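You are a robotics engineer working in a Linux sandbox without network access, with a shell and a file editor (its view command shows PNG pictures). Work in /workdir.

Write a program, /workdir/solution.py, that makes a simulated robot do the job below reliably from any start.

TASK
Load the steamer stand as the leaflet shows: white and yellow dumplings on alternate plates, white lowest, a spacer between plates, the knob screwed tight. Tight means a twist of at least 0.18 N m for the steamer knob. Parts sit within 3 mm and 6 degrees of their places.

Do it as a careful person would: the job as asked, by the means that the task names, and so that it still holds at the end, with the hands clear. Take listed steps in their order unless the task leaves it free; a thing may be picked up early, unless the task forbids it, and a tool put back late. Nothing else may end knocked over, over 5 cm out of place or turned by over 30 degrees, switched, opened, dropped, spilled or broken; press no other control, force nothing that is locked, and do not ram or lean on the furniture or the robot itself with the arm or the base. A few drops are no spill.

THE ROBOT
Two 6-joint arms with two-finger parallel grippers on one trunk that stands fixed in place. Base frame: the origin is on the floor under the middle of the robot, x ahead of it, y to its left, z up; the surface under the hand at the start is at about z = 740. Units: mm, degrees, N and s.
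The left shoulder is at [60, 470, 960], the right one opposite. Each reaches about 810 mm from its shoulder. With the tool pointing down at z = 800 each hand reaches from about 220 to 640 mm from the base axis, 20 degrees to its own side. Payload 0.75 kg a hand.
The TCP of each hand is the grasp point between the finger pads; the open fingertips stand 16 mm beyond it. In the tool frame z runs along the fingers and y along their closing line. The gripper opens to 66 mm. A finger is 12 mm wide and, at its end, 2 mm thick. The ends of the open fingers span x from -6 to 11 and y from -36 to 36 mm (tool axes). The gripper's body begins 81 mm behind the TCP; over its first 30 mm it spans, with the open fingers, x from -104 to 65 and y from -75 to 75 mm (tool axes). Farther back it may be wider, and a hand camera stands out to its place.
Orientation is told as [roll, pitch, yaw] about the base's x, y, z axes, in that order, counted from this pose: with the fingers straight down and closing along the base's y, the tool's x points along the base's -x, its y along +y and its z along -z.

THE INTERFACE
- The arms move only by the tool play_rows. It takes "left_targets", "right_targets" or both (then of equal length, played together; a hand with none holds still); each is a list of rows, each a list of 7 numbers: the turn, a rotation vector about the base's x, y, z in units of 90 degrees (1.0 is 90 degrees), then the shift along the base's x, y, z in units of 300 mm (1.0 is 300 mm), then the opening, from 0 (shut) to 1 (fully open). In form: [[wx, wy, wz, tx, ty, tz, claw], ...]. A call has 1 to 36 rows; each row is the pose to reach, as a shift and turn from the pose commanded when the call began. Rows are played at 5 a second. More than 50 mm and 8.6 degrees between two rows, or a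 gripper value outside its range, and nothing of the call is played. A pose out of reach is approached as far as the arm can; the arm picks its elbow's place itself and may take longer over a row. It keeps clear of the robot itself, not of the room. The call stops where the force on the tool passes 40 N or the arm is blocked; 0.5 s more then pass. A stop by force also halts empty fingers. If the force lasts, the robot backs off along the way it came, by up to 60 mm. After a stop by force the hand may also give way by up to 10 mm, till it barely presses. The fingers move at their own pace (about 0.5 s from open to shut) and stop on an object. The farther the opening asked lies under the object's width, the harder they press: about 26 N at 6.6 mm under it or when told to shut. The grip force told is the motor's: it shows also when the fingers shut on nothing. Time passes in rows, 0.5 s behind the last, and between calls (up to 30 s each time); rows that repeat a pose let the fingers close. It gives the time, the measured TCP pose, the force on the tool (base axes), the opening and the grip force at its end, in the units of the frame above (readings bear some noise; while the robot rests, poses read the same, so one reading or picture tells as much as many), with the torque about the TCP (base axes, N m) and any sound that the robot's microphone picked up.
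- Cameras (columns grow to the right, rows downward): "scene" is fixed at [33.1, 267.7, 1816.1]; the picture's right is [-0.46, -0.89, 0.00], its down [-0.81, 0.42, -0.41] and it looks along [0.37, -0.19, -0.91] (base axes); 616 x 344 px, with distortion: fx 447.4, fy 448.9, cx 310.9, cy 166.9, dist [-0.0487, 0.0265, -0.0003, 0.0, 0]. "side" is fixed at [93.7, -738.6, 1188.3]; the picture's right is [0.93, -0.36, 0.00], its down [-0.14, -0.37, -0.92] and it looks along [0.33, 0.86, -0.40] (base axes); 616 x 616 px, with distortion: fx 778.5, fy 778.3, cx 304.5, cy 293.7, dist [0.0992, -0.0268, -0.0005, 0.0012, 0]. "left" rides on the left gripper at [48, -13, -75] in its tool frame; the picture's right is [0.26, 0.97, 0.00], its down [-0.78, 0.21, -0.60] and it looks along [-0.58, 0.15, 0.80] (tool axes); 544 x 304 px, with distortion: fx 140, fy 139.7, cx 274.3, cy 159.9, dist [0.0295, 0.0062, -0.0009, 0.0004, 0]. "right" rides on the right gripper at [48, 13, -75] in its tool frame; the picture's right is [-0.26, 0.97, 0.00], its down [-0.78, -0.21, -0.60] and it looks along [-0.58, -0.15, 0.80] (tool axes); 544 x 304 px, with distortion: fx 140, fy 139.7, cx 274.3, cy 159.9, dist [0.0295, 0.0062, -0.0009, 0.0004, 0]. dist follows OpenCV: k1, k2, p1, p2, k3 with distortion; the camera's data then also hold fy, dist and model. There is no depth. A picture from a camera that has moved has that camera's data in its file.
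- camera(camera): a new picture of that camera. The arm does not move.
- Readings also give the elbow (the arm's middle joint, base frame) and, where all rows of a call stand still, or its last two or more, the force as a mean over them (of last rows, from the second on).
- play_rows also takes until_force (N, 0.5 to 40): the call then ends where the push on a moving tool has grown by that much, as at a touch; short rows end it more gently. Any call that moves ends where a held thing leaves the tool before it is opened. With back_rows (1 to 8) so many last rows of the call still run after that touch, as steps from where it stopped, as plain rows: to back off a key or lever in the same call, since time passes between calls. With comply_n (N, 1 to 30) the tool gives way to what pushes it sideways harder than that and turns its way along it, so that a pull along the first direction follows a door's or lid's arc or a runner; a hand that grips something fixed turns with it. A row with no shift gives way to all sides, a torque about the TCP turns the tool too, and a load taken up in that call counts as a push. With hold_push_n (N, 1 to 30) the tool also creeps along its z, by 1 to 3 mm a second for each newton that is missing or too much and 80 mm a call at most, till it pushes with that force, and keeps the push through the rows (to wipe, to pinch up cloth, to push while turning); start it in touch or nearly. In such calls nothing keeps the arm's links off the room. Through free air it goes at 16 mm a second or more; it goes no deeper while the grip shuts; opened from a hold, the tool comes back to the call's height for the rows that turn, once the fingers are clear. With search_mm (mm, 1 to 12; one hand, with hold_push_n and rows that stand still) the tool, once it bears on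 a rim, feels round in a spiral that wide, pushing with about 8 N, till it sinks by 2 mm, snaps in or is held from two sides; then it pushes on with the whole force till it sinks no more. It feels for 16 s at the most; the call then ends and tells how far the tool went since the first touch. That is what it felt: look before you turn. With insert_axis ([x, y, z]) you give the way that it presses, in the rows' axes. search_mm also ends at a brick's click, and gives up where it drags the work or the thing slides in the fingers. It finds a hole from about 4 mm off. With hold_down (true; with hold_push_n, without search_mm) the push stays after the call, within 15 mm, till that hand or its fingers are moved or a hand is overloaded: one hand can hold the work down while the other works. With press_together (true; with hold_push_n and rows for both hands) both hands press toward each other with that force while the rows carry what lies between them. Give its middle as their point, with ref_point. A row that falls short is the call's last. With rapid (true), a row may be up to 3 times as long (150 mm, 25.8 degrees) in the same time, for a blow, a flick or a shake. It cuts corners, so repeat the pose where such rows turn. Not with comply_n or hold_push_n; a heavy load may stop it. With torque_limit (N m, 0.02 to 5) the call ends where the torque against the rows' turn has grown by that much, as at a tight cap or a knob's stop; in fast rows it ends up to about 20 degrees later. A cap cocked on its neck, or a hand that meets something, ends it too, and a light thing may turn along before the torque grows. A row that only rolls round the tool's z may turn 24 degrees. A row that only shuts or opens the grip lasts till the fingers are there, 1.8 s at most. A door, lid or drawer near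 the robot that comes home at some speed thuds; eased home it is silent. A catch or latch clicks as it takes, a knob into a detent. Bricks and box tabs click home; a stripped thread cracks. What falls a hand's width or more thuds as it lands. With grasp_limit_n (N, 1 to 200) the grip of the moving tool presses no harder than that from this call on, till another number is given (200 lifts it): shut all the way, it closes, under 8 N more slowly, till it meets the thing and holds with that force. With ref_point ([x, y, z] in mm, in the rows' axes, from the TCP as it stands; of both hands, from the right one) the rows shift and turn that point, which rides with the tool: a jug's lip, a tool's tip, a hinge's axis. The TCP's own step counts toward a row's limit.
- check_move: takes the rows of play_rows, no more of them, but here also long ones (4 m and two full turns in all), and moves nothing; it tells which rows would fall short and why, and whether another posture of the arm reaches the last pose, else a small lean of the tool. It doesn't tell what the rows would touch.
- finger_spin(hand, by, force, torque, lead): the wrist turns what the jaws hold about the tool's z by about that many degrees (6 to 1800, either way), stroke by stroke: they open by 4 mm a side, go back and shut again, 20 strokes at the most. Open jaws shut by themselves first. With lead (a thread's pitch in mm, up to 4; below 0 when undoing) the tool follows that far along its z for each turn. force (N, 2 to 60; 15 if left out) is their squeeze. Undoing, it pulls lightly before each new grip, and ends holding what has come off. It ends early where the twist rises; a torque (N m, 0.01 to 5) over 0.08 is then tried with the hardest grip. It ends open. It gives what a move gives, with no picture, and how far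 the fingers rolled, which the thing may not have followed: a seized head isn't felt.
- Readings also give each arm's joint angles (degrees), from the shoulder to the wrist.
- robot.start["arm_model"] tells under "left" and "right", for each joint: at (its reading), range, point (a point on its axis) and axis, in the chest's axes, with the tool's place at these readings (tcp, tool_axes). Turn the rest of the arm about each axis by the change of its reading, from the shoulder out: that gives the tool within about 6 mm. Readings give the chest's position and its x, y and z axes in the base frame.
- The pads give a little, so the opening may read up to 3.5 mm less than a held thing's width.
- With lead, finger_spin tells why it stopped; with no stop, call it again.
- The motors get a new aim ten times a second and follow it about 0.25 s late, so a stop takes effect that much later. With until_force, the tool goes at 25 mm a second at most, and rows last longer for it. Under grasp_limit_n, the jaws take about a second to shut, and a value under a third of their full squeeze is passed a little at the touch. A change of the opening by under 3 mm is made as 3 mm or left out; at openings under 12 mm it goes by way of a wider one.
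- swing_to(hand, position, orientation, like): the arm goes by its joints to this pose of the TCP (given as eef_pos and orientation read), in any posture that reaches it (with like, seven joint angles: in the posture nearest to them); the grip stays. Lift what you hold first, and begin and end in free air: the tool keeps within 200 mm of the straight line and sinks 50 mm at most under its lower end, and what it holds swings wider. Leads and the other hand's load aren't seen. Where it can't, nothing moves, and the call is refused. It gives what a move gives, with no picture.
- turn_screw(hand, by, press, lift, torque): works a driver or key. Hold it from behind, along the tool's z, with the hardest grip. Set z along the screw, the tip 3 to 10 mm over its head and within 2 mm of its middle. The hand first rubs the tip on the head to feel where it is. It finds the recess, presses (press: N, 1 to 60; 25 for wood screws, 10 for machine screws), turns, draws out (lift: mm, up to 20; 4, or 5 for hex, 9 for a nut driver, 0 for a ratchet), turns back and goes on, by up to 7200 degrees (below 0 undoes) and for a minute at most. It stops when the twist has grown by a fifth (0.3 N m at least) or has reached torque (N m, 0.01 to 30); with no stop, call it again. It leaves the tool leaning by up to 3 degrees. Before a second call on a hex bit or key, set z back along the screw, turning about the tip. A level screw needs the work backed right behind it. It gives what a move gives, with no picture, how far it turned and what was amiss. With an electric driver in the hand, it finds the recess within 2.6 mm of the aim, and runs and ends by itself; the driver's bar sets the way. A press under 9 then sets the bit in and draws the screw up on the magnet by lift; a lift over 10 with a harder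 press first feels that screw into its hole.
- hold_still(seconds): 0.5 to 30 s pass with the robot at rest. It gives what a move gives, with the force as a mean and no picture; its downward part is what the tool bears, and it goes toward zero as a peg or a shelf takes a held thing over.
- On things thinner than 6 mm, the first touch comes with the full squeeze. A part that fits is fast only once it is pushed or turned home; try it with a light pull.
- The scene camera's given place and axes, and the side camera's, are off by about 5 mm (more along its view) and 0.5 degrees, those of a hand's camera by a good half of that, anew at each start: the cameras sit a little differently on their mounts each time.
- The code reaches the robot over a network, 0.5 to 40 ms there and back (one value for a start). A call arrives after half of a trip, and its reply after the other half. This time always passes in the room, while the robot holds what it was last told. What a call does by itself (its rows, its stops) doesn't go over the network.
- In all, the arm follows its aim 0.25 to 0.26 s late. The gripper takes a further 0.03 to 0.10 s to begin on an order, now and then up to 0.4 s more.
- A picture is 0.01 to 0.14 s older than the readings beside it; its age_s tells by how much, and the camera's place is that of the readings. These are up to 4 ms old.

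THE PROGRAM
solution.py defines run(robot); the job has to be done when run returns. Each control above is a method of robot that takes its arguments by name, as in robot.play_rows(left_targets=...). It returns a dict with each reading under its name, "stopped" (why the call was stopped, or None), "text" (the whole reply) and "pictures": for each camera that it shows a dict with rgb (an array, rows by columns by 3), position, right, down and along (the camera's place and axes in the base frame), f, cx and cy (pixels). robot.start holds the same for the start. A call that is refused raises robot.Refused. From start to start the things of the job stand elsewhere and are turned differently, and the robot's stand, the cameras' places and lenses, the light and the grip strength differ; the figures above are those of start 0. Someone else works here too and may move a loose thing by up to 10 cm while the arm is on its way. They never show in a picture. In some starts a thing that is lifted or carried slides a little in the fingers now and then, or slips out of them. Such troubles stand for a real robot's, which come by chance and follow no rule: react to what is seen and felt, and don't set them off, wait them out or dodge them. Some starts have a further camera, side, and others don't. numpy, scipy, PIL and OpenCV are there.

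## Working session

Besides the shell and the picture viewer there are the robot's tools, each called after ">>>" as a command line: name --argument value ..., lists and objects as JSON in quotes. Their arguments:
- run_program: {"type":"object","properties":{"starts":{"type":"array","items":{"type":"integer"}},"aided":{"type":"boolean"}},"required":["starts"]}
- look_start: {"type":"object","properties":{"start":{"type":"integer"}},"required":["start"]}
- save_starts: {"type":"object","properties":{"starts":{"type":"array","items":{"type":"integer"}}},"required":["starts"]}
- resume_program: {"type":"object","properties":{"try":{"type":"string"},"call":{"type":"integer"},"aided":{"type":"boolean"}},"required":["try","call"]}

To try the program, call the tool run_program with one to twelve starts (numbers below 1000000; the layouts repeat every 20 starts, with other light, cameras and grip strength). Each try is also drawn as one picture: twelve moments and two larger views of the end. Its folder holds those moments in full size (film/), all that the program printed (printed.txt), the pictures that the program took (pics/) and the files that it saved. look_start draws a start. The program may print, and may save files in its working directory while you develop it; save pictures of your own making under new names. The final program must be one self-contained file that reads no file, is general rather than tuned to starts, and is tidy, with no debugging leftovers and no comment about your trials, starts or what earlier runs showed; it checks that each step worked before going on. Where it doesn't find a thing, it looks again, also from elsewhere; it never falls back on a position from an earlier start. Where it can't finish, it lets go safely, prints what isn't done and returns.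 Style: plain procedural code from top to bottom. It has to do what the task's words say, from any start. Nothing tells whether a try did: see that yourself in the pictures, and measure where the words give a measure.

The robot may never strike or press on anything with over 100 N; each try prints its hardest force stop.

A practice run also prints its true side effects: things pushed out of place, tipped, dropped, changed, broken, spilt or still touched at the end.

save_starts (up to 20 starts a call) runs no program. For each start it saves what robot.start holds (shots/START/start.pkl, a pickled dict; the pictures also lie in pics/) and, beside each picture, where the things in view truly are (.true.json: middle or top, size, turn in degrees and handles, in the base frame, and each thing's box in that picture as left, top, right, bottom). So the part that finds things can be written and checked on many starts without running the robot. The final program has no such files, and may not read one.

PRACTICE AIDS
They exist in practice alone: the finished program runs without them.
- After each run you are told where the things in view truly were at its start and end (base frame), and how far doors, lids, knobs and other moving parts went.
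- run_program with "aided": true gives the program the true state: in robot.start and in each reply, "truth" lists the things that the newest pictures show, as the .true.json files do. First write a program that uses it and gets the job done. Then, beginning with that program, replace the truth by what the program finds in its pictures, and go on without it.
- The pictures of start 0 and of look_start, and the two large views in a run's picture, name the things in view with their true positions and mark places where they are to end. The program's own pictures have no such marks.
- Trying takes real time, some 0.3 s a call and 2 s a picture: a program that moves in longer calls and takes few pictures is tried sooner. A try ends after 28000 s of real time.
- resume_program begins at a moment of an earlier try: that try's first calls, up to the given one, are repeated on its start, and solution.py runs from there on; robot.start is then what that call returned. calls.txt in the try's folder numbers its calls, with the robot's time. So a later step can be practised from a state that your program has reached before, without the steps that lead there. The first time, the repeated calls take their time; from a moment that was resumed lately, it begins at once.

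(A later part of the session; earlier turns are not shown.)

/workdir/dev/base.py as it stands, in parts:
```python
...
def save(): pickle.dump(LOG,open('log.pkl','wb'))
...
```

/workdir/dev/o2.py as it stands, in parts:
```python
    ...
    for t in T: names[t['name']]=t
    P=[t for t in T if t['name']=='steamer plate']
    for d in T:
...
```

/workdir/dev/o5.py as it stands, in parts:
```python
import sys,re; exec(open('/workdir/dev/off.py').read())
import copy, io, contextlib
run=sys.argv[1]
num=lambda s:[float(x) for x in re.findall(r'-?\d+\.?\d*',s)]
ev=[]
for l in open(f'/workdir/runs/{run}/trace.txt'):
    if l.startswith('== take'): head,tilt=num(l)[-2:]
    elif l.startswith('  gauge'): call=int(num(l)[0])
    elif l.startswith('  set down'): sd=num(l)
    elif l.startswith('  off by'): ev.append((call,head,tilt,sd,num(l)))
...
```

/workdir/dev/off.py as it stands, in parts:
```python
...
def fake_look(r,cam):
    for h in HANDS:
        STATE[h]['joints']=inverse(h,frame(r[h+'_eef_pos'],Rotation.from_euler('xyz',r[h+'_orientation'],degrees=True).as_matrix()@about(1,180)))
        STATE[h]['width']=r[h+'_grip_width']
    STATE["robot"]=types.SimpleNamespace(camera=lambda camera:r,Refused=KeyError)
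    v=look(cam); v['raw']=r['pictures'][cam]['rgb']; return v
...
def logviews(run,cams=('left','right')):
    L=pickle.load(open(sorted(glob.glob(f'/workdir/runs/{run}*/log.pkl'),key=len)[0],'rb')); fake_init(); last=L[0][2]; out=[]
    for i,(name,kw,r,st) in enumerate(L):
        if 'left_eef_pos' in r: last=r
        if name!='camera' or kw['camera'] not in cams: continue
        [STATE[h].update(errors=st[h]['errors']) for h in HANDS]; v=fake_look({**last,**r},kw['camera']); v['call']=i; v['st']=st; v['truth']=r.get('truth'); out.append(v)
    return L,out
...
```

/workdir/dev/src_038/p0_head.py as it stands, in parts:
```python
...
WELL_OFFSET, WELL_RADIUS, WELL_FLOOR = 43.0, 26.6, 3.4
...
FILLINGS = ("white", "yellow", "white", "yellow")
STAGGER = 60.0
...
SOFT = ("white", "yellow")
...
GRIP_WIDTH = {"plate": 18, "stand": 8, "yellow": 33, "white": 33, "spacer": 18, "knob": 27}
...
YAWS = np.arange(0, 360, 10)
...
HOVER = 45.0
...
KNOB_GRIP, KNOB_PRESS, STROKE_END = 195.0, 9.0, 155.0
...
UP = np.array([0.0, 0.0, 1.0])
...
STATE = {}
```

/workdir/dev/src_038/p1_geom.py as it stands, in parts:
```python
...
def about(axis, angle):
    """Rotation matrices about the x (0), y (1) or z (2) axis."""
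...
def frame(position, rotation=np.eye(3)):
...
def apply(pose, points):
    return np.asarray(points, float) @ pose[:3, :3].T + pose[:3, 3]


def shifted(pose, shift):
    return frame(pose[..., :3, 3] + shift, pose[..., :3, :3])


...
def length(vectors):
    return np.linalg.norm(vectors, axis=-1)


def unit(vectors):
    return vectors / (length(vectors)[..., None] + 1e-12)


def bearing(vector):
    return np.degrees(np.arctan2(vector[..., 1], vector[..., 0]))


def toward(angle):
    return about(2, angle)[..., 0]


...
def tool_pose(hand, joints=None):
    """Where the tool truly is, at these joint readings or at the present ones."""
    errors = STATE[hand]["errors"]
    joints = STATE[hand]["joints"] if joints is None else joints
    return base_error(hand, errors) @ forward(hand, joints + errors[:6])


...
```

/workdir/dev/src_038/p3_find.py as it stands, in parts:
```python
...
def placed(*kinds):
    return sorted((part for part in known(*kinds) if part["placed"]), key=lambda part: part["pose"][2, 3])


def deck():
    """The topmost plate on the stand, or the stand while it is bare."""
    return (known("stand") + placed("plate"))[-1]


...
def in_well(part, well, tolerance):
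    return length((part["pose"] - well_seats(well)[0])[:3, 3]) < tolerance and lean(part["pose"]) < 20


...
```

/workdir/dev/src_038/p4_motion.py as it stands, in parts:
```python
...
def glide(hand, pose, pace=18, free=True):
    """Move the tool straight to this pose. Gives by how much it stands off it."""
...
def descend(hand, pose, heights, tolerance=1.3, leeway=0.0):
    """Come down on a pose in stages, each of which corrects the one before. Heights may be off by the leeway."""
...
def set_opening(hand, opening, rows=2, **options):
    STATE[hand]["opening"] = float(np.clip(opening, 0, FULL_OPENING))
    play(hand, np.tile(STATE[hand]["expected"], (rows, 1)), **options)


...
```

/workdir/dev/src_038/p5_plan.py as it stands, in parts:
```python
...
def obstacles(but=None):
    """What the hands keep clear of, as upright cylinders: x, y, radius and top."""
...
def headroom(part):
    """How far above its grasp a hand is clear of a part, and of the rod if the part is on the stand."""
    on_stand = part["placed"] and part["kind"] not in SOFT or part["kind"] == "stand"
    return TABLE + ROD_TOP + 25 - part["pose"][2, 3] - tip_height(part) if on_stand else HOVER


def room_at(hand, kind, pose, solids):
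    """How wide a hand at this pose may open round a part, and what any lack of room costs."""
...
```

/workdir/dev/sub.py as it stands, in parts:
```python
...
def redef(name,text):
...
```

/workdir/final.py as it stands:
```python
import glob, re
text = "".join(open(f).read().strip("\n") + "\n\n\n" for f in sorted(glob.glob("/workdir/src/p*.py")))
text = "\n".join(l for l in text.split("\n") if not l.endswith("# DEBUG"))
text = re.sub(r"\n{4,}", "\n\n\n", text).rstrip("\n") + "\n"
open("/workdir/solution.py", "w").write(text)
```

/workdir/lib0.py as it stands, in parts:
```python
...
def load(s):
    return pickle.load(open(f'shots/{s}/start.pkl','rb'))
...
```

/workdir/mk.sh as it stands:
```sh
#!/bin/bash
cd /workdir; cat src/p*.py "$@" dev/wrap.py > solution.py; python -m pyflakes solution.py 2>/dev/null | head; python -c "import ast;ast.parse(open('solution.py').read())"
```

```bash
cd /workdir && cat > dev/o7.py <<'E'
import sys,re,glob; exec(open('/workdir/dev/off.py').read())
num=lambda s:[float(x) for x in re.findall(r'-?\d+\.?\d*',s)]
rec=[];paths=[]
for d in sorted(glob.glob('/workdir/runs/'+sys.argv[1]+'*')):
    ev=[]
    for l in open(d+'/trace.txt'):
        if l.startswith('== take'): head,tilt=num(l)[-2:]; hand='left' if 'left' in l else 'right'
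        elif l.startswith('  gauge'): call=int(num(l)[0])
        elif l.startswith('  locate'): last=int(num(l)[0])
        elif l.startswith('  set down'): sd=num(l)
        elif l.startswith('  off by'): ev.append((call,last,hand,head,tilt,sd,num(l)))
    L=pickle.load(open(d+'/log.pkl','rb'))
    for call,last,hand,head,tilt,sd,off in ev:
        R=about(2,head)[:2,:2]; row=[]
        pos=[np.array(L[i][2][hand+'_eef_pos']) for i in (last-3,last-2,last-1)]
        paths.append([*((pos[1]-pos[0])[:2]@R),*((pos[2]-pos[0])[:2]@R),L[last-3][2][hand+'_grip_width'],L[last-2][2][hand+'_grip_width'],*((np.array(off[:2])-sd[:2])@R),head,tilt])
        for i in (last-3,last-2,last):
            T=L[i][2].get('truth') or []
            P=[t for t in T if t['name']=='steamer plate' and t['centre'][2]>760]
            D=[t for t in T if 'dumpl' in t['name'] and length(t['centre']-pos[0])<40]
            if not D or not P: break
            e=np.subtract(D[0]['centre'],[p['centre'] for p in P]); j=abs(e[:,2]-5).argmin()
            if abs(e[j,2]-5)>4: break
            W=43*toward(P[j]['yaw']+90+120*np.arange(3))[:,:2]; x=e[j,:2]-W; row+=[*(x[length(x).argmin()]@R),D[0]['tilt'],e[j,2]]
        else: rec.append(row+[*(np.array(sd[:2])@R),*(np.array(off[:2])@R)])
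    del L
A=np.array(rec); P=np.array(paths); print(len(A),len(P))
print('paths',P.mean(0),P.std(0)); np.save('/tmp/P.npy',P)
if len(A):
    print('held',A[:,:4].mean(0),A[:,:4].std(0)); print('held-miss',(A[:,:2]-A[:,12:14]).mean(0),(A[:,:2]-A[:,12:14]).std(0))
    print('open-held',(A[:,4:8]-A[:,:4]).mean(0),(A[:,4:8]-A[:,:4]).std(0)); print('up-open',(A[:,8:12]-A[:,4:8]).mean(0),(A[:,8:12]-A[:,4:8]).std(0)); print('meas-up',(A[:,14:16]-A[:,8:10]).mean(0),(A[:,14:16]-A[:,8:10]).std(0))
E
python dev/o7.py 040
```

```text
66 113
paths [-0.06 -0.14 -0.21 -0.11 29.13 36.04  0.1  -0.45  4.96 31.2 ] [ 0.5   0.56  1.18  1.26  0.81  0.29  0.65  0.9  67.31  8.07]
held [0.04 0.21 0.33 6.11] [1.02 1.09 0.5  1.47]
held-miss [-0.11  0.09] [0.82 0.65]
open-held [ 0.05  0.04 -0.3  -1.17] [0.37 0.38 0.49 1.41]
up-open [ 0.12 -0.33 -0.03  0.06] [0.55 0.88 0.17 0.24]
meas-up [ 0.07 -0.2 ] [0.44 0.42]
```

```bash
cd /workdir && python - <<'E'
import glob,re,numpy as np
num=lambda s:[float(x) for x in re.findall(r'-?\d+\.?\d*',s)]
import pickle
for d in sorted(glob.glob('runs/040*')):
    k=[int(num(l)[0]) for l in open(d+'/trace.txt') if l.startswith('== take knob')][-1]
    L=pickle.load(open(d+'/log.pkl','rb')); out=[]
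    def Y(i):
        T=L[i][2].get('truth') or []
        return {round((t['centre'][2]-763)/42):t['yaw'] for t in T if t['name']=='steamer plate'}|{'s':t['yaw'] for t in T if t['name']=='steamer stand'}
    ys=[Y(i) for i in range(k,len(L))]; ys=[y for y in ys if len(y)==4]
    ref=min(l for l in ys[0] if l!='s')
    f=lambda y:' '.join('%s:%+d'%(l,(y[l]-60*l-ys[0][ref]+60*ref+60)%120-60) for l in sorted(x for x in y if x!='s'))+' s:%+d'%(y['s']-ys[0]['s'])
    tilt=max(t['tilt'] for i in range(k,len(L)) for t in L[i][2].get('truth') or [] if t['name']=='steamer stand')
    print(d[-8:],'|',f(ys[0]),'|',f(ys[len(ys)*3//4]),'|',f(ys[-1]),'max tilt',tilt); del L
E
for d in runs/038* runs/040*; do awk '/knob on/{f=1} /locate.*plate/{for(i=1;i<=NF;i++) if($i=="yaw"){y=$(i+1)}; if(!f) y0=y} END{printf "%.1f ", y-y0}' $d/trace.txt; done
```

```text
start100 | 0:+0 1:+0 3:+0 s:+0 | 0:-1 1:+0 3:-1 s:+0 | 0:-5 1:-5 3:-5 s:-4 max tilt 0
start110 | 0:+0 1:-1 2:+0 s:+0 | 0:+0 1:+0 2:+1 s:+0 | 0:-1 1:-2 2:-1 s:-1 max tilt 0
_start85 | 0:+0 1:+0 2:-1 s:+0 | 0:+0 1:+0 2:+0 s:+0 | 0:+0 1:+0 2:-1 s:+0 max tilt 0
_start88 | 0:+0 1:-2 3:-1 s:+0 | 0:+0 1:-2 3:-1 s:+1 | 0:+0 1:-2 3:-2 s:+1 max tilt 0
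_start91 | 0:+0 1:+0 3:+0 s:+0 | 0:+1 1:+0 3:+0 s:+0 | 0:+0 1:-1 3:-2 s:-1 max tilt 0
_start92 | 0:+0 1:+1 3:-2 s:+0 | 0:+0 1:+1 3:-2 s:+0 | 0:+0 1:+0 3:-4 s:+0 max tilt 1
_start93 | 0:+0 2:+2 3:-2 s:+0 | 0:-1 2:+1 3:-3 s:-1 | 0:-1 2:+0 3:-4 s:-1 max tilt 1
_start96 | 0:+0 1:+0 2:+0 s:+0 | 0:-4 1:-4 2:-4 s:-4 | 0:-5 1:-5 2:-5 s:-5 max tilt 1
-1.2 -3.1 -0.3 0.2 -0.6 -2.1 -1.5 -2.0 -3.3 -0.9 -0.6 -0.1 -4.7 0.4 -0.3 -0.2 -0.1 0.0 -1.3 -3.2 
```

```bash
cd /workdir && cat dev/sub.py | head -20; grep -n "well_seats\|in_well" src/*.py | cut -c1-150; sed -n '/^def room_at/,/^def /p' solution.py
```

```text
def sub(f,a,b):
    import glob
    f=glob.glob(f'/workdir/src/{f}*.py')[0]; s=open(f).read(); assert s.count(a)>=1,(f,a); open(f,'w').write(s.replace(a,b))
def redef(name,text):
    import glob,re
    for f in glob.glob('/workdir/src/p*.py'):
        s=open(f).read(); m=re.search(r'^def %s\(.*?(?=\n\n\n|\n*\Z)'%name,s,re.S|re.M)
        if m:
            if text.strip(): s=s[:m.start()]+text.strip('\n')+s[m.end():]
            else: s=s[:m.start()-3]+s[m.end():]
            open(f,'w').write(s); return
    raise KeyError(name)
src/p3_find.py:215:def well_seats(well):
src/p3_find.py:219:def in_well(part, well, tolerance):
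src/p3_find.py:220:    return length((part["pose"] - well_seats(well)[0])[:3, 3]) < tolerance and lean(part["pose"]) < 20
src/p6_survey.py:132:        part["placed"] = any(in_well(part, well, 2.2) for well in well_centres())
src/p7_skills.py:216:    wells = [well_seats(well)[0, :3, 3] for well in well_centres()
src/p7_skills.py:217:             if part["kind"] in SOFT and not any(in_well(other, well, 30) for other in lying_on(deck()))]
src/p8_job.py:132:        seated = [part for part in known(kind) if in_well(part, well, 8 if part["placed"] else tolerance)]
src/p8_job.py:136:        dumpling = ready(kind, well_seats(well), HOVER)
src/p8_job.py:137:        set_down(take(dumpling, well_seats(well), HOVER), well_seats(well))
src/p8_job.py:138:        print("  off by", (dumpling["pose"] - well_seats(well)[0])[:2, 3])  # DEBUG
src/p8_job.py:274:            seated = part["kind"] in SOFT and any(in_well(part, well, 9) for well in well_centres())
def room_at(hand, kind, pose, solids):
    """How wide a hand at this pose may open round a part, and what any lack of room costs."""
    # The robot keeps clear of its own body by its readings.
    read = forward(hand, joints_for(hand, pose))
    narrow = GRIP_WIDTH[kind] + 6
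    for opening, nearest, cost in ((GAPE[kind], 0.5, 0), (narrow, 0.9, 3)):
        points = gripper_points(hand, opening, narrow)
        nearness = crowding([pose], points, solids)[0]
        if nearness < nearest and crowding([read], points, BODY)[0] < nearest - 0.2:
            return opening, cost + 4 * nearness
    return narrow, np.inf


def failures_at(pose):
```

```bash
cd /workdir && python - <<'E'
import sys; sys.path.insert(0,'dev'); from sub import sub, redef
redef('let_go','''
def let_go(hand, goal):
    arm, pose = STATE[hand], tool_pose(hand)
    part = arm["holds"]
    part["pose"] = goal
    arm.update(holds=None, load=0.0)
    if part["kind"] in SOFT:
        # A plate turns at the least touch, so the fingers open wide only above the wall of its well.
        set_opening(hand, GRIP_WIDTH[part["kind"]] + 4, 3)
        glide(hand, shifted(pose, 6 * UP), 3)
    set_opening(hand, room_at(hand, part["kind"], pose, obstacles(part))[0], 3)
    glide(hand, shifted(pose, max(headroom(part), HOVER) * UP), 25)
''')
sub('p7','''    descend(hand, place, (20, 6), 0.9)
''','''    descend(hand, place, (20, 6), 0.9)
    if on_stand:
        descend(hand, place, (3,), 0.7, 1)
''')
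redef('well_seats','''
def well_seats(well):
    return frame(apply(deck()["pose"], well + CREEP * unit(well) + WELL_FLOOR * UP), about(2, YAWS))
''')
sub('p0','''KNOB_GRIP, KNOB_PRESS, STROKE_END = 195.0, 9.0, 155.0
''','''KNOB_GRIP, KNOB_PRESS, STROKE_END = 195.0, 9.0, 155.0
CREEP, DRAG = 0.5, 1.0  # allowances: turning the knob shakes dumplings inward and drags the top plate round
''')
sub('p8','''    return bearing(placed("plate")[0]["pose"][:3, 0]) + STAGGER * (level + np.array([0, 2, 4]))
''','''    lead = DRAG * (level == len(FILLINGS) - 1)
    return bearing(placed("plate")[0]["pose"][:3, 0]) + lead + STAGGER * (level + np.array([0, 2, 4]))
''')
sub('p8','(1.8, 1.8, 1.8, 2.2, 2.6)','(1.4, 1.4, 1.4, 1.7, 2.0, 2.3)')
sub('p6','in_well(part, well, 2.2)','in_well(part, well, 1.8)')
sub('p8','''    set_opening(hand, 0, 2, grasp_limit_n=200)
''','''    for squeeze in (5, 200):
        set_opening(hand, 0, 2, grasp_limit_n=squeeze)
''')
E
sed -n 105,136p src/p6_survey.py; ./mk.sh; timeout 560 python dev/sim.py 0 17 2>&1 | tail -5 | cut -c1-200
```

```text
    STATE["tray"] = cv2.boxPoints((centre, np.add(size, 2 * TRAY_MARGIN), angle))
    rims = [ring(middle(part), RADIUS[part["kind"]], 16)[:, 0, :2] for part in STATE["parts"]]
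    corners = np.vstack(rims + [STATE["tray"]])
    front = [(corners[:, 0].min(), y) for y in (-150, 150)]
    STATE["table"] = cv2.convexHull(np.float32(np.vstack([corners, front])))


def review(views, spot):
    """Bring what is known about the parts up to date with these views, above all round this spot."""
    for kind in filter(missing, ("plate", "spacer", "knob") * len(known("stand"))):
        seats = next_seat(kind, np.arange(0, 120, 5) if kind == "plate" else [0])
        chosen = best_views(views, {"kind": kind, "pose": seats[0]})
        found = chosen and best_fit(chosen, kind, seats, 3)
        print("  on the rod?", kind, found and found["score"])  # DEBUG
        if not found:
            continue
        if all(brass_shows(view, seats[0]) for view in chosen) if kind == "spacer" else found["score"] > 0.45:
            pose = seats[0] if kind == "spacer" else found["pose"]
            STATE["parts"].append({"kind": kind, "pose": pose, "placed": True, "doubtful": False})
    if known("stand") and best_views(views, deck()) and not locate(deck(), best_views(views, deck())):
        follow_stand(views)
    filling = [part for part in lying_on(deck()) if part["kind"] in SOFT and part["placed"]]
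    for part in loose("plate", *RESTING_LEANS) + filling:
        chosen = length(middle(part) - spot) < 150 and best_views(views, part)
        if chosen and len(chosen) > 1 and not locate(part, chosen):
            forget(part)
    for part in filling:
        part["placed"] = any(in_well(part, well, 1.8) for well in well_centres())
    for kind in filter(missing, FLAT):
        find(views, kind)
    for kind in filter(missing, COUNT if known("stand") else ()):
        find(views, kind, strayed=True)
0 True [385.  61.] [380.  41.] R603 ST47 PL47 SP47 WH37 wh30 wh30 PL47 SP47 ye47 ye37 ye30 PL42 sp37 wh42 wh42 wh30 PL30 ye47 ye30 ye37 KN0 t12 [] []
17 True [565. -18.] [385. -48.] R533 kn37 sp30 SP30 sp30 st47 PL47 sp47 wh47 wh20 wh20 kn37 PL47 sp20 ye37 ye37 ye42 PL47 SP37 wh20 wh10 wh20 PL42 ye37 ye30 ye37 kn0 t11 [] []
```

```bash
cd /workdir && sed -i 's/in_well(part, well, 1.8)/in_well(part, well, 2.0)/' src/p6_survey.py && ./mk.sh && rm -f runs/03[3-7]*/log.pkl
```

```text
(no output)
```

>>> run_program --starts '[100,96,92,93,87,82]' --aided true

```text
start 100: the program ran to its end; ended at 1111 s after 768 calls; force stops 0; side effects: none; picture: runs/041_start100/film.png
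truly, at the start (base frame, mm): steamer stand middle [384.0, 64.0, 826.0], turned -95.0 degrees; steamer plate middle [266.0, 275.0, 754.0], turned -90.0 degrees; white dumpling middle [351.0, -130.0, 759.0], turned 5.0 degrees; white dumpling middle [330.0, -186.0, 759.0], turned 31.0 degrees; white dumpling middle [308.0, -239.0, 759.0], turned -72.0 degrees; brass spacer middle [286.0, 122.0, 750.0], turned -115.0 degrees; steamer plate middle [457.0, 266.0, 754.0], turned -60.0 degrees; yellow dumpling middle [457.0, -170.0, 759.0], turned -18.0 degrees; yellow dumpling middle [437.0, -223.0, 759.0], turned -177.0 degrees; yellow dumpling middle [417.0, -279.0, 759.0], turned 103.0 degrees; brass spacer middle [272.0, 78.0, 750.0], turned -75.0 degrees; steamer plate middle [258.0, 474.0, 754.0], turned -40.0 degrees; white dumpling middle [404.0, -151.0, 759.0], turned -142.0 degrees; white dumpling middle [383.0, -203.0, 759.0], turned -8.0 degrees; white dumpling middle [363.0, -257.0, 759.0], turned 32.0 degrees; brass spacer middle [308.0, -52.0, 750.0], turned -90.0 degrees
truly, at the end (base frame, mm): steamer stand middle [380.0, 49.0, 826.0], turned -93.0 degrees; steamer plate middle [380.0, 49.0, 805.0], turned 179.0 degrees; white dumpling middle [380.0, 92.0, 768.0], turned -25.0 degrees; white dumpling middle [343.0, 27.0, 768.0], turned 1.0 degrees; white dumpling middle [418.0, 29.0, 852.0], turned -151.0 degrees; brass spacer middle [380.0, 49.0, 788.0], turned -93.0 degrees; steamer plate middle [380.0, 49.0, 763.0], turned -120.0 degrees; yellow dumpling middle [418.0, 69.0, 810.0], turned 3.0 degrees; yellow dumpling middle [344.0, 70.0, 810.0], turned -106.0 degrees; yellow dumpling middle [344.0, 70.0, 894.0], turned -168.0 degrees;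 brass spacer middle [380.0, 49.0, 830.0], turned -89.0 degrees; steamer plate middle [380.0, 49.0, 847.0], turned 121.0 degrees; white dumpling middle [418.0, 27.0, 768.0], turned -161.0 degrees; white dumpling middle [379.0, 92.0, 852.0], turned -55.0 degrees; white dumpling middle [344.0, 27.0, 852.0], turned -17.0 degrees; brass spacer middle [380.0, 49.0, 872.0], turned -129.0 degrees
The steamer is loaded and its knob is tight.
calls 769 pics 159 cpu 67

start 96: the program ran to its end; ended at 1422 s after 1025 calls; force stops 0; side effects: none; picture: runs/041_start96/film.png
truly, at the start (base frame, mm): steamer stand middle [419.0, 24.0, 826.0], turned -93.0 degrees; steamer plate middle [266.0, 225.0, 754.0], turned -90.0 degrees; white dumpling middle [309.0, -120.0, 759.0], turned 23.0 degrees; white dumpling middle [307.0, -180.0, 759.0], turned 49.0 degrees; white dumpling middle [303.0, -236.0, 759.0], turned -53.0 degrees; brass spacer middle [265.0, 65.0, 750.0], turned 23.0 degrees; steamer plate middle [454.0, 226.0, 754.0], turned -71.0 degrees; yellow dumpling middle [422.0, -124.0, 759.0], turned 1.0 degrees; yellow dumpling middle [420.0, -181.0, 759.0], turned -159.0 degrees; yellow dumpling middle [419.0, -240.0, 759.0], turned 121.0 degrees; brass spacer middle [316.0, 69.0, 750.0], turned -115.0 degrees; steamer plate middle [266.0, 405.0, 754.0], turned -40.0 degrees; white dumpling middle [366.0, -123.0, 759.0], turned -124.0 degrees; white dumpling middle [363.0, -179.0, 759.0], turned 11.0 degrees; white dumpling middle [360.0, -236.0, 759.0], turned 50.0 degrees; brass spacer middle [222.0, -9.0, 750.0], turned -61.0 degrees
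truly, at the end (base frame, mm): steamer stand middle [377.0, 42.0, 826.0], turned -92.0 degrees; steamer plate middle [377.0, 42.0, 805.0], turned -3.0 degrees; white dumpling middle [340.0, 64.0, 768.0], turned 113.0 degrees; white dumpling middle [415.0, 61.0, 852.0], turned 138.0 degrees; white dumpling middle [374.0, -2.0, 852.0], turned 26.0 degrees; brass spacer middle [378.0, 42.0, 830.0], turned 0.0 degrees; steamer plate middle [377.0, 42.0, 763.0], turned -62.0 degrees; yellow dumpling middle [414.0, 18.0, 810.0], turned -21.0 degrees; yellow dumpling middle [340.0, 23.0, 810.0], turned -112.0 degrees; yellow dumpling middle [414.0, 19.0, 894.0], turned -93.0 degrees; brass spacer middle [378.0, 41.0, 788.0], turned -83.0 degrees; steamer plate middle [377.0, 42.0, 847.0], turned 177.0 degrees; white dumpling middle [415.0, 62.0, 768.0], turned -151.0 degrees; white dumpling middle [376.0, -2.0, 768.0], turned 61.0 degrees; white dumpling middle [341.0, 66.0, 852.0], turned 140.0 degrees; brass spacer middle [377.0, 42.0, 872.0], turned -143.0 degrees
The steamer is loaded and its knob is tight.
calls 1026 pics 196 cpu 78

start 92: the program ran to its end; ended at 1312 s after 923 calls; force stops 0; side effects: none; picture: runs/041_start92/film.png
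truly, at the start (base frame, mm): steamer stand middle [472.0, 29.0, 826.0], turned -101.0 degrees; steamer plate middle [366.0, 225.0, 754.0], turned -90.0 degrees; white dumpling middle [384.0, -237.0, 759.0], turned 54.0 degrees; white dumpling middle [413.0, -289.0, 759.0], turned 80.0 degrees; white dumpling middle [438.0, -340.0, 759.0], turned -23.0 degrees; brass spacer middle [294.0, 20.0, 750.0], turned -74.0 degrees; steamer plate middle [548.0, 225.0, 754.0], turned -65.0 degrees; yellow dumpling middle [483.0, -183.0, 759.0], turned 31.0 degrees; yellow dumpling middle [511.0, -232.0, 759.0], turned -128.0 degrees; yellow dumpling middle [539.0, -284.0, 759.0], turned 152.0 degrees; brass spacer middle [319.0, 100.0, 750.0], turned 70.0 degrees; steamer plate middle [366.0, 436.0, 754.0], turned -41.0 degrees; white dumpling middle [434.0, -210.0, 759.0], turned -93.0 degrees; white dumpling middle [461.0, -260.0, 759.0], turned 41.0 degrees; white dumpling middle [488.0, -311.0, 759.0], turned 81.0 degrees; brass spacer middle [361.0, 50.0, 750.0], turned -103.0 degrees
truly, at the end (base frame, mm): steamer stand middle [400.0, -64.0, 826.0], turned -103.0 degrees; steamer plate middle [400.0, -64.0, 847.0], turned 169.0 degrees; white dumpling middle [368.0, -36.0, 768.0], turned 102.0 degrees; white dumpling middle [439.0, -50.0, 852.0], turned 156.0 degrees; white dumpling middle [391.0, -107.0, 852.0], turned 33.0 degrees; brass spacer middle [400.0, -64.0, 830.0], turned -109.0 degrees; steamer plate middle [400.0, -64.0, 805.0], turned -131.0 degrees; yellow dumpling middle [408.0, -22.0, 810.0], turned 8.0 degrees; yellow dumpling middle [358.0, -79.0, 810.0], turned -112.0 degrees; yellow dumpling middle [433.0, -91.0, 894.0], turned 179.0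 degrees; brass spacer middle [400.0, -64.0, 872.0], turned 117.0 degrees; steamer plate middle [400.0, -64.0, 763.0], turned 169.0 degrees; white dumpling middle [440.0, -48.0, 768.0], turned -85.0 degrees; white dumpling middle [392.0, -106.0, 768.0], turned 38.0 degrees; white dumpling middle [368.0, -36.0, 852.0], turned 137.0 degrees; brass spacer middle [400.0, -64.0, 788.0], turned -63.0 degrees
The steamer is loaded and its knob is tight.
calls 924 pics 182 cpu 73

start 93: the program ran to its end; ended at 1352 s after 962 calls; force stops 0; side effects: none; picture: runs/041_start93/film.png
truly, at the start (base frame, mm): steamer stand middle [530.0, -54.0, 826.0], turned 43.0 degrees; steamer plate middle [407.0, 166.0, 754.0], turned -84.0 degrees; white dumpling middle [430.0, -237.0, 759.0], turned 13.0 degrees; white dumpling middle [418.0, -296.0, 759.0], turned 39.0 degrees; white dumpling middle [405.0, -351.0, 759.0], turned -63.0 degrees; brass spacer middle [341.0, 41.0, 750.0], turned -58.0 degrees; steamer plate middle [622.0, 159.0, 754.0], turned -65.0 degrees; yellow dumpling middle [541.0, -260.0, 759.0], turned -9.0 degrees; yellow dumpling middle [530.0, -316.0, 759.0], turned -168.0 degrees; yellow dumpling middle [518.0, -374.0, 759.0], turned 111.0 degrees; brass spacer middle [408.0, -14.0, 750.0], turned -70.0 degrees; steamer plate middle [405.0, 355.0, 754.0], turned -40.0 degrees; white dumpling middle [486.0, -250.0, 759.0], turned -133.0 degrees; white dumpling middle [474.0, -305.0, 759.0], turned 1.0 degrees; white dumpling middle [461.0, -361.0, 759.0], turned 41.0 degrees; brass spacer middle [338.0, -53.0, 750.0], turned -92.0 degrees
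truly, at the end (base frame, mm): steamer stand middle [445.0, -106.0, 826.0], turned 45.0 degrees; steamer plate middle [445.0, -106.0, 763.0], turned -150.0 degrees; white dumpling middle [466.0, -143.0, 768.0], turned -8.0 degrees; white dumpling middle [468.0, -68.0, 768.0], turned 70.0 degrees; white dumpling middle [401.0, -105.0, 852.0], turned 1.0 degrees; brass spacer middle [445.0, -106.0, 872.0], turned -85.0 degrees; steamer plate middle [445.0, -106.0, 889.0], turned -90.0 degrees; yellow dumpling middle [487.0, -106.0, 810.0], turned 22.0 degrees; yellow dumpling middle [422.0, -142.0, 810.0], turned -148.0 degrees; yellow dumpling middle [422.0, -68.0, 894.0], turned 172.0 degrees; brass spacer middle [445.0, -106.0, 830.0], turned -85.0 degrees; steamer plate middle [445.0, -106.0, 847.0], turned -150.0 degrees; white dumpling middle [402.0, -105.0, 768.0], turned -112.0 degrees; white dumpling middle [467.0, -68.0, 852.0], turned -68.0 degrees; white dumpling middle [466.0, -143.0, 852.0], turned 71.0 degrees; brass spacer middle [445.0, -106.0, 788.0], turned -75.0 degrees
Mishap: the spacer is not where it should be.
The steamer is loaded and its knob is tight.
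calls 963 pics 188 cpu 74

start 87: the program ran to its end; ended at 1287 s after 930 calls; force stops 0; side effects: none; picture: runs/041_start87/film.png
truly, at the start (base frame, mm): steamer stand middle [489.0, 14.0, 826.0], turned -72.0 degrees; steamer plate middle [366.0, 225.0, 754.0], turned -90.0 degrees; white dumpling middle [331.0, -194.0, 759.0], turned 33.0 degrees; white dumpling middle [340.0, -253.0, 759.0], turned 59.0 degrees; white dumpling middle [346.0, -310.0, 759.0], turned -43.0 degrees; brass spacer middle [301.0, 84.0, 750.0], turned -90.0 degrees; steamer plate middle [548.0, 225.0, 754.0], turned -65.0 degrees; yellow dumpling middle [443.0, -178.0, 759.0], turned 11.0 degrees; yellow dumpling middle [451.0, -234.0, 759.0], turned -149.0 degrees; yellow dumpling middle [460.0, -293.0, 759.0], turned 131.0 degrees; brass spacer middle [372.0, 111.0, 750.0], turned -11.0 degrees; steamer plate middle [365.0, 442.0, 754.0], turned -40.0 degrees; white dumpling middle [387.0, -187.0, 759.0], turned -114.0 degrees; white dumpling middle [395.0, -243.0, 759.0], turned 21.0 degrees; white dumpling middle [402.0, -300.0, 759.0], turned 60.0 degrees; brass spacer middle [359.0, 26.0, 750.0], turned 64.0 degrees
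truly, at the end (base frame, mm): steamer stand middle [391.0, -58.0, 826.0], turned -75.0 degrees; steamer plate middle [391.0, -57.0, 847.0], turned 167.0 degrees; white dumpling middle [360.0, -28.0, 768.0], turned 90.0 degrees; white dumpling middle [432.0, -45.0, 852.0], turned 137.0 degrees; white dumpling middle [381.0, -100.0, 852.0], turned -126.0 degrees; brass spacer middle [391.0, -58.0, 788.0], turned -113.0 degrees; steamer plate middle [391.0, -58.0, 805.0], turned -133.0 degrees; yellow dumpling middle [422.0, -87.0, 810.0], turned 9.0 degrees; yellow dumpling middle [401.0, -14.0, 810.0], turned -141.0 degrees; yellow dumpling middle [422.0, -86.0, 894.0], turned 169.0 degrees; brass spacer middle [391.0, -58.0, 872.0], turned -76.0 degrees; steamer plate middle [391.0, -58.0, 763.0], turned 168.0 degrees; white dumpling middle [433.0, -44.0, 768.0], turned -115.0 degrees; white dumpling middle [380.0, -100.0, 768.0], turned -32.0 degrees; white dumpling middle [359.0, -27.0, 852.0], turned 129.0 degrees; brass spacer middle [391.0, -58.0, 830.0], turned 61.0 degrees
Mishap: the plate does not stay turned as it should.
The steamer is loaded and its knob is tight.
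calls 931 pics 193 cpu 75

start 82: the program ran to its end; ended at 1452 s after 1004 calls; force stops 0; side effects: none; picture: runs/041_start82/film.png
truly, at the start (base frame, mm): steamer stand middle [516.0, 1.0, 826.0], turned -98.0 degrees; steamer plate middle [366.0, 225.0, 754.0], turned -90.0 degrees; white dumpling middle [351.0, -174.0, 759.0], turned 19.0 degrees; white dumpling middle [345.0, -233.0, 759.0], turned 46.0 degrees; white dumpling middle [338.0, -289.0, 759.0], turned -57.0 degrees; brass spacer middle [285.0, 110.0, 750.0], turned -59.0 degrees; steamer plate middle [569.0, 211.0, 754.0], turned -72.0 degrees; yellow dumpling middle [463.0, -185.0, 759.0], turned -3.0 degrees; yellow dumpling middle [458.0, -241.0, 759.0], turned -162.0 degrees; yellow dumpling middle [453.0, -300.0, 759.0], turned 117.0 degrees; brass spacer middle [358.0, 76.0, 750.0], turned -88.0 degrees; steamer plate middle [366.0, 405.0, 754.0], turned -40.0 degrees; white dumpling middle [407.0, -180.0, 759.0], turned -127.0 degrees; white dumpling middle [401.0, -236.0, 759.0], turned 7.0 degrees; white dumpling middle [395.0, -293.0, 759.0], turned 47.0 degrees; brass spacer middle [393.0, -90.0, 750.0], turned 170.0 degrees
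truly, at the end (base frame, mm): steamer stand middle [403.0, -57.0, 826.0], turned -105.0 degrees; steamer plate middle [403.0, -57.0, 805.0], turned -16.0 degrees; white dumpling middle [372.0, -26.0, 768.0], turned 62.0 degrees; white dumpling middle [444.0, -46.0, 852.0], turned 117.0 degrees; white dumpling middle [373.0, -27.0, 852.0], turned 26.0 degrees; brass spacer middle [403.0, -57.0, 830.0], turned -65.0 degrees; steamer plate middle [403.0, -57.0, 847.0], turned -75.0 degrees; yellow dumpling middle [414.0, -15.0, 810.0], turned -120.0 degrees; yellow dumpling middle [361.0, -68.0, 810.0], turned -138.0 degrees; yellow dumpling middle [434.0, -89.0, 894.0], turned 171.0 degrees; brass spacer middle [403.0, -58.0, 788.0], turned -44.0 degrees; steamer plate middle [403.0, -57.0, 763.0], turned 166.0 degrees; white dumpling middle [445.0, -45.0, 768.0], turned -123.0 degrees; white dumpling middle [392.0, -100.0, 768.0], turned -18.0 degrees; white dumpling middle [391.0, -100.0, 852.0], turned -28.0 degrees; brass spacer middle [403.0, -57.0, 872.0], turned -47.0 degrees
Mishap: the spacer slipped out of the fingers.
Mishap: the plate is not where it should be.
Mishap: the plate slipped out of the fingers.
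The steamer is loaded and its knob is tight.
calls 1005 pics 211 cpu 85
```

```bash
cd /workdir && python final.py; python dev/o4.py 041; python dev/o7.py 041; cat > dev/o8.py <<'E'
import pickle,numpy as np,sys,glob,os
np.set_printoptions(suppress=True,precision=2,linewidth=200)
for pre in sys.argv[1:]:
    rows=[]
    for d in sorted(glob.glob(f'/workdir/runs/{pre}*')):
        run=os.path.basename(d)
        if not os.path.exists(f'/tmp/o2_{run}.pkl'): os.system(f'python dev/o2.py {run}')
        T=pickle.load(open(f'/tmp/o2_{run}.pkl','rb'))
        for key in sorted({r[:2] for r in T if r[2]==T[-1][2]}): rows.append((key[0],*[r for r in T if r[:2]==key][-1][3]))
    A=np.array(rows); print(pre,len(A),A[:,1:].mean(0),A[:,1:].std(0),np.sort(np.hypot(A[:,1],A[:,2]))[::-1][:8])
E
python dev/o8.py 040 041; for p in 038 040 041; do echo -n "$p: "; for d in runs/$p*; do echo -n "$(grep -c stagger $d/trace.txt)/$(grep -c 'off by' $d/trace.txt) "; done; echo; done; for d in runs/041*; do echo $d; grep -E "stagger|off by|Mishap|watch" $d/trace.txt | tr -d '[]' | awk '/stagger/{printf "S%.1f ",$2} /off by/{printf "%.1f ", sqrt($3*$3+$4*$4)} /Mishap/{printf "M "} /watch/{printf "."}'; echo; grep screwed $d/trace.txt | tail -1; done
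```

```text
first 72 off [-0.04 -0.18] [0.82 0.87] miss [ 0.01 -0.02] [0.56 0.74] z 0.35 0.76 off-miss [0.54 0.44] share<1.3,1.8 0.67 0.86
    0 [1,miss,z,tilt,prev,gauge xyz] [-0.09  1.11  0.08  0.07  0.   -0.11 -0.49 -0.07] rest 0.48
    1 [1,miss,z,tilt,prev,gauge xyz] [-0.19  1.02  0.04  0.11  0.    0.03  0.29  0.03] rest 0.40
again 32 off [-0.04 -0.14] [0.89 0.94] miss [0.17 0.03] [0.52 0.75] z 0.2 0.89 off-miss [0.59 0.54] share<1.3,1.8 0.59 0.84
    0 [1,miss,z,tilt,prev,gauge xyz] [-0.15  1.07 -0.07 -0.12  0.08 -0.29 -0.23 -0.25] rest 0.40
    1 [1,miss,z,tilt,prev,gauge xyz] [-0.04  0.98 -0.06 -0.07  0.05 -0.12  0.74 -0.  ] rest 0.30
73 104
paths [-0.03  0.03  0.08  0.13 36.98 41.91 -0.1  -0.16  7.5  31.13] [ 0.46  0.59  1.03  1.52  0.35  0.35  0.56  0.47 76.    8.41]
held [-0.38  0.01  0.    5.  ] [1.08 1.05 0.   0.  ]
held-miss [-0.45  0.05] [0.81 0.65]
open-held [0. 0. 0. 0.] [0. 0. 0. 0.]
up-open [0. 0. 0. 0.] [0. 0. 0. 0.]
meas-up [ 0.27 -0.24] [0.6  0.44]
040 56 [-0.47  0.19] [1.01 0.92] [3.47 2.78 2.53 2.28 2.22 2.06 1.94 1.91]
041 47 [ 0.33 -0.07] [0.83 0.79] [2.19 2.13 2.11 2.06 2.02 1.95 1.94 1.67]
038: 1/18 2/14 0/12 2/14 1/17 3/17 0/14 1/19 1/13 0/14 3/16 1/14 
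040: 1/12 1/16 1/16 1/15 0/12 1/13 2/16 1/13 
041: 2/14 1/16 6/16 1/19 0/16 1/23 
runs/041_start100
....1.0 0.3 0.7 ....0.9 1.6 0.8 0.4 ..S6.5 ...1.8 1.1 0.6 0.5 ..S5.6 1.0 0.6 0.7 
  screwed 1891 0.29 0.24 [381.79  44.65 934.34] [-7.8, 8.8, -0.1] 26.3
runs/041_start82
..M ...1.1 1.0 0.5 ....0.4 0.3 2.0 0.8 M ......0.6 1.9 2.3 0.6 2.3 1.0 S-3.6 M ..1.2 1.1 0.8 
  screwed 1877 0.35 0.30 [398.64 -57.98 933.48] [-10.4, -14.4, 4.4] 26.3
runs/041_start87
....0.9 1.5 0.9 1.5 1.7 1.6 ..S12.7 S12.4 S13.3 S12.3 S13.9 M S12.4 ..0.6 0.2 1.3 ....0.6 0.4 1.4 0.2 ..0.4 0.8 0.5 
  screwed 1875 0.34 0.28 [399.18 -56.7  935.42] [-9.0, -11.8, 7.5] 26.3
runs/041_start92
.....1.4 2.1 2.3 2.0 1.7 1.5 1.4 2.1 0.8 ....0.5 0.5 1.3 ..S4.9 ..1.1 1.0 0.4 ..0.4 1.9 0.2 0.7 
  screwed 1875 0.34 0.30 [400.92 -65.07 930.88] [6.1, 9.1, 13.9] 26.3
runs/041_start93
M ......2.4 1.3 0.5 0.3 ....1.7 1.6 0.7 0.5 0.6 ......0.7 1.4 0.1 1.2 ..0.7 0.4 1.2 
  screwed 1875 0.40 0.35 [ 445.05 -104.49  929.19] [-4.9, -4.3, 6.0] 26.2
runs/041_start96
.....1.7 2.0 1.1 1.5 0.7 0.9 ....2.0 1.8 0.2 2.4 0.5 2.1 1.7 1.6 ..S-11.4 ..1.9 0.4 1.7 0.2 0.8 ..0.6 0.6 1.7 1.2 
  screwed 1882 0.40 0.35 [378.55  42.93 933.28] [9.0, -13.2, 14.2] 26.4
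```

```bash
cd /workdir && awk '/stagger/{f=1} f{print; n++} n>62{exit}' runs/041_start87/trace.txt | cut -c1-110 | grep -v -E "^\[|find" | sed -n '1,14p;32,60p' | grep -v -E "locate.*(white|yellow|spacer|knob)"
```

```text
stagger 12.708046572986632
== take plate 339 right head -0 tilt 47
  locate 341 right plate [404.68 -53.88 791.17] [-0.05 -0.85] yaw -52.8 score 0.96 share 0.99 
  width 18.1
  locate 346 right plate [404.94 -53.66 791.26] [0.26 0.23] yaw -53.1 score 0.67 share 0.82 
  locate 351 right plate [404.26 -54.07 791.04] [-0.68 -0.41] yaw -52.5 score 0.94 share 0.98 
stagger 12.396551516415727
== take plate 352 right head -0 tilt 47
  locate 353 right plate [404.35 -54.11 791.18] [ 0.09 -0.05] yaw -52.5 score 0.93 share 0.99 
  width 18.1
  locate 359 right plate [405.23 -53.43 791.26] [0.88 0.69] yaw -53.9 score 0.70 share 0.83 
  locate 364 right plate [404.12 -53.44 791.08] [-1.11 -0.01] yaw -53.4 score 0.95 share 0.98 
stagger 13.253617921513879
== take plate 365 right head -0 tilt 47
  locate 416 right plate [404.41 -53.99 790.86] [-0.05 -0.35] yaw -52.6 score 0.88 share 0.93 
stagger 12.430292610093687
== take plate 417 right head 100 tilt 47
  locate 418 right plate [404.54 -54.01 791.16] [ 0.13 -0.02] yaw -52.6 score 0.88 share 0.93 
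  width 17.1
  locate 423 right plate [404.36 -54.42 791.33] [-0.18 -0.41] yaw -54.9 score 0.80 share 0.90 
  locate 428 right plate [404.21 -53.75 791.1 ] [-0.15  0.67] yaw -40.4 score 0.96 share 0.98 
  locate 430 right plate [404.54 -53.64 791.07] [0.33 0.11] yaw -40.5 score 0.95 share 0.96 
== take spacer 432 right head 40 tilt 20
  width 17.6
  gauge 440 [-0.92 -0.12  0.36] [ 0.03 -4.91  0.01] share 0.75 0.76 width 17.6
  gauge 443 [-0.84 -0.15 -0.09] [ 0.  -1.9  0. ] share 0.84 0.84 width 17.6
  watch 447 0.99 0.99
  in 448 [0.12 0.28 3.59]
  in 449 [-0.38 -0.69  1.03]
  watch 450 0.98 0.98
  in 453 [-0.34 -0.79  0.13]
  locate 457 right plate [404.47 -53.51 791.13] [-0.07  0.13] yaw -40.5 score 0.98 share 1.00 
  brass 32
== take yellow 458 right head -30 tilt 37
  width 30.5
  gauge 466 [-1.   -0.43  0.21] [-0.02  0.01 -0.01] share 0.73 0.73 width 30.5
  gauge 470 [-0.22  0.33  0.2 ] [0.01 0.01 0.01] share 0.70 0.70 width 30.5
  locate 470 right plate [404.73 -53.68 791.02] [ 0.26 -0.17] yaw -40.3 score 0.79 share 0.89 
```

```bash
cd /workdir && python - <<'E'
import pickle
L=pickle.load(open('runs/041_start87/log.pkl','rb'))
for i in [*range(343,352),*range(357,365),*range(421,429)]:
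    n,kw,r,st=L[i]
    if n!='play_rows': continue
    P=[(t['centre'][:2],t['yaw'],t['tilt']) for t in r.get('truth') or [] if t['name']=='steamer plate' and t['centre'][2]>800]
    print(i,r['right_eef_pos'],r['right_orientation'],r['right_grip_width'],r['right_grasp_force'],P)
E
grep -h -A5 stagger runs/0{38,40,41}*/trace.txt | awk '/^stagger/{if(s!="")print s; s=sprintf("%.1f",$2)} /take/{s=s" h"$7" t"$9} /width/{s=s" w"$2} /locate/{for(i=1;i<=NF;i++) if($i=="yaw") s=s" "$(i+1)} END{print s}' | tr '\n' ';'
```

```text
343 [397.7, -58.5, 834.0] [8.7, 48.4, -170.2] 33.0 0.1 [([396.0, -56.0], -143.0, 0)]
344 [398.4, -57.4, 825.6] [9.1, 48.3, -170.1] 33.0 0.0 [([396.0, -56.0], -143.0, 0)]
345 [398.9, -57.5, 825.6] [9.2, 48.3, -170.1] 18.1 33.1 [([397.0, -55.0], -143.0, 0)]
347 [400.1, -58.4, 824.6] [9.6, 47.9, -156.8] 16.9 32.7 [([396.0, -56.0], -143.0, 1)]
348 [400.0, -58.7, 823.5] [9.2, 47.7, -156.8] 32.1 0.0 [([396.0, -56.0], -143.0, 0)]
349 [399.1, -59.9, 950.5] [9.5, 47.0, -157.2] 32.1 0.0 [([396.0, -56.0], -143.0, 0)]
350 [399.2, -60.2, 950.5] [9.6, 47.0, -157.2] 65.9 0.1 [([396.0, -56.0], -143.0, 0)]
357 [397.1, -57.2, 824.5] [8.6, 48.3, -170.2] 32.1 0.1 [([396.0, -56.0], -143.0, 0)]
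358 [397.5, -57.4, 824.6] [8.2, 48.5, -171.0] 18.1 33.6 [([397.0, -55.0], -144.0, 0)]
360 [399.1, -58.5, 824.0] [8.6, 48.4, -156.9] 16.9 32.8 [([396.0, -55.0], -144.0, 0)]
361 [398.7, -58.9, 823.7] [8.4, 48.2, -157.2] 32.1 0.0 [([396.0, -55.0], -144.0, 0)]
362 [397.5, -59.8, 951.1] [8.7, 47.6, -157.4] 32.1 0.1 [([396.0, -55.0], -144.0, 0)]
363 [397.5, -60.1, 951.2] [8.8, 47.6, -157.4] 65.9 0.0 [([396.0, -55.0], -144.0, 0)]
421 [392.6, -62.0, 820.2] [3.7, 46.7, -70.9] 32.1 0.1 [([396.0, -56.0], -143.0, 0)]
422 [392.8, -61.9, 820.2] [3.4, 46.7, -71.3] 17.1 32.9 [([396.0, -56.0], -145.0, 0)]
424 [395.3, -63.8, 819.7] [2.9, 46.5, -57.4] 17.1 33.3 [([396.0, -55.0], -131.0, 0)]
425 [395.8, -63.7, 819.4] [2.9, 46.5, -57.2] 32.1 0.0 [([396.0, -55.0], -131.0, 0)]
426 [397.0, -64.8, 945.2] [2.8, 45.6, -57.6] 32.1 0.0 [([396.0, -55.0], -131.0, 0)]
427 [397.0, -64.8, 945.3] [2.7, 45.6, -57.7] 65.9 0.1 [([396.0, -55.0], -131.0, 0)]
-9.3 h90 t47 -95.8 w18.0 -95.8 -105.0;5.9 h20 t30 -51.3 w17.3 -51.1 -45.3;10.2 h20 t30 4.5 w16.9 -0.7 14.5;17.5 h-0 t47 120.3 w17.2 113.7 137.8;11.1 h20 t30 -53.2 w17.2 -50.1 -41.9;5.4 h-0 t47 -41.3 w18.1 -41.4 -35.9;8.2 h-10 t47 -50.6 w18.2 -50.5 -42.5;-2.8 h10 t42 -39.6 w18.4 -39.6 -42.5;-10.1 h10 t30 27.5 w17.1 30.1 18.0;3.0 h-0 t47 -40.8 w18.2 -40.5 -37.9;5.3 h20 t30 -43.5 w17.4 -44.9 -39.0;-14.1 h10 t30 26.2 w17.2 30.4 12.0;-5.3 h80 t30 17.1 w17.3 15.9 11.0;2.6 h20 t30 -50.7 w17.2 -50.4 -48.3;10.2 h-110 t47 -40.9 w17.1 -40.4 -30.9;10.8 h-20 t30 -41.0 w17.1 -41.4 -30.5;2.5 h20 t47 -39.4 w17.6 -39.4 -37.3;-5.1 h20 t47 -36.7 w17.9 -37.1 -42.0;3.6 h20 t30 -2.1 w17.0 -2.0 0.9;3.5 h10 t47 73.1 w17.4 74.8 77.6;11.9 h-10 t47 -16.5 w18.0 -16.7 -5.1;10.6 h10 t30 -15.3 w17.0 -14.7 -4.8;-12.9 h-100 t47 100.0 w17.1 99.8 87.5;6.5 h-20 t30 -157.9 w18.2 -158.2 -151.7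;5.6 h-30 t30 24.0 w18.1 24.2 29.2;-3.6 h80 t30 24.8 w18.1 24.7 21.3;12.7 h-0 t47 -52.8 w18.1 -53.1 -52.5;12.4 h-0 t47 -52.5 w18.1 -53.9 -53.4;13.3 h-0 t47 -53.3 w18.1 -54.1 -52.4;12.3 h-0 t47 -52.4 w18.1 -52.7 -54.0;13.9 h-0 t47 -54.0 w18.1 -54.6 -52.5;12.4 h100 t47 -52.6 w17.1 -54.9 -40.4;4.9 h20 t30 -102.9 w17.9 -102.8 -98.0;-11.4 h-20 t30 -80.4 w17.1 -85.9 -92.0;
```

```bash
cd /workdir && python - <<'E'
import sys; sys.path.insert(0,'dev'); from sub import sub, redef
sub('p7','''    descend(hand, place, (20, 6), 0.9)
    if on_stand:
        descend(hand, place, (3,), 0.7, 1)
    arm["load"] = 0.0
    glide(hand, place, 4, free=False)
''','''    descend(hand, place, (20, 6), 0.9)
    arm["load"] = 0.0
    if on_stand:
        descend(hand, place, (1,), 0.6, 0.7)
    else:
        glide(hand, place, 4, free=False)
''')
sub('p8','''    plate = deck()
    for _ in range(5):
''','''    plate = deck()
    for _ in range(3):
''')
E
./mk.sh; rm -f runs/038*/log.pkl; cp -r src dev/src_042
```

```text
(no output)
```

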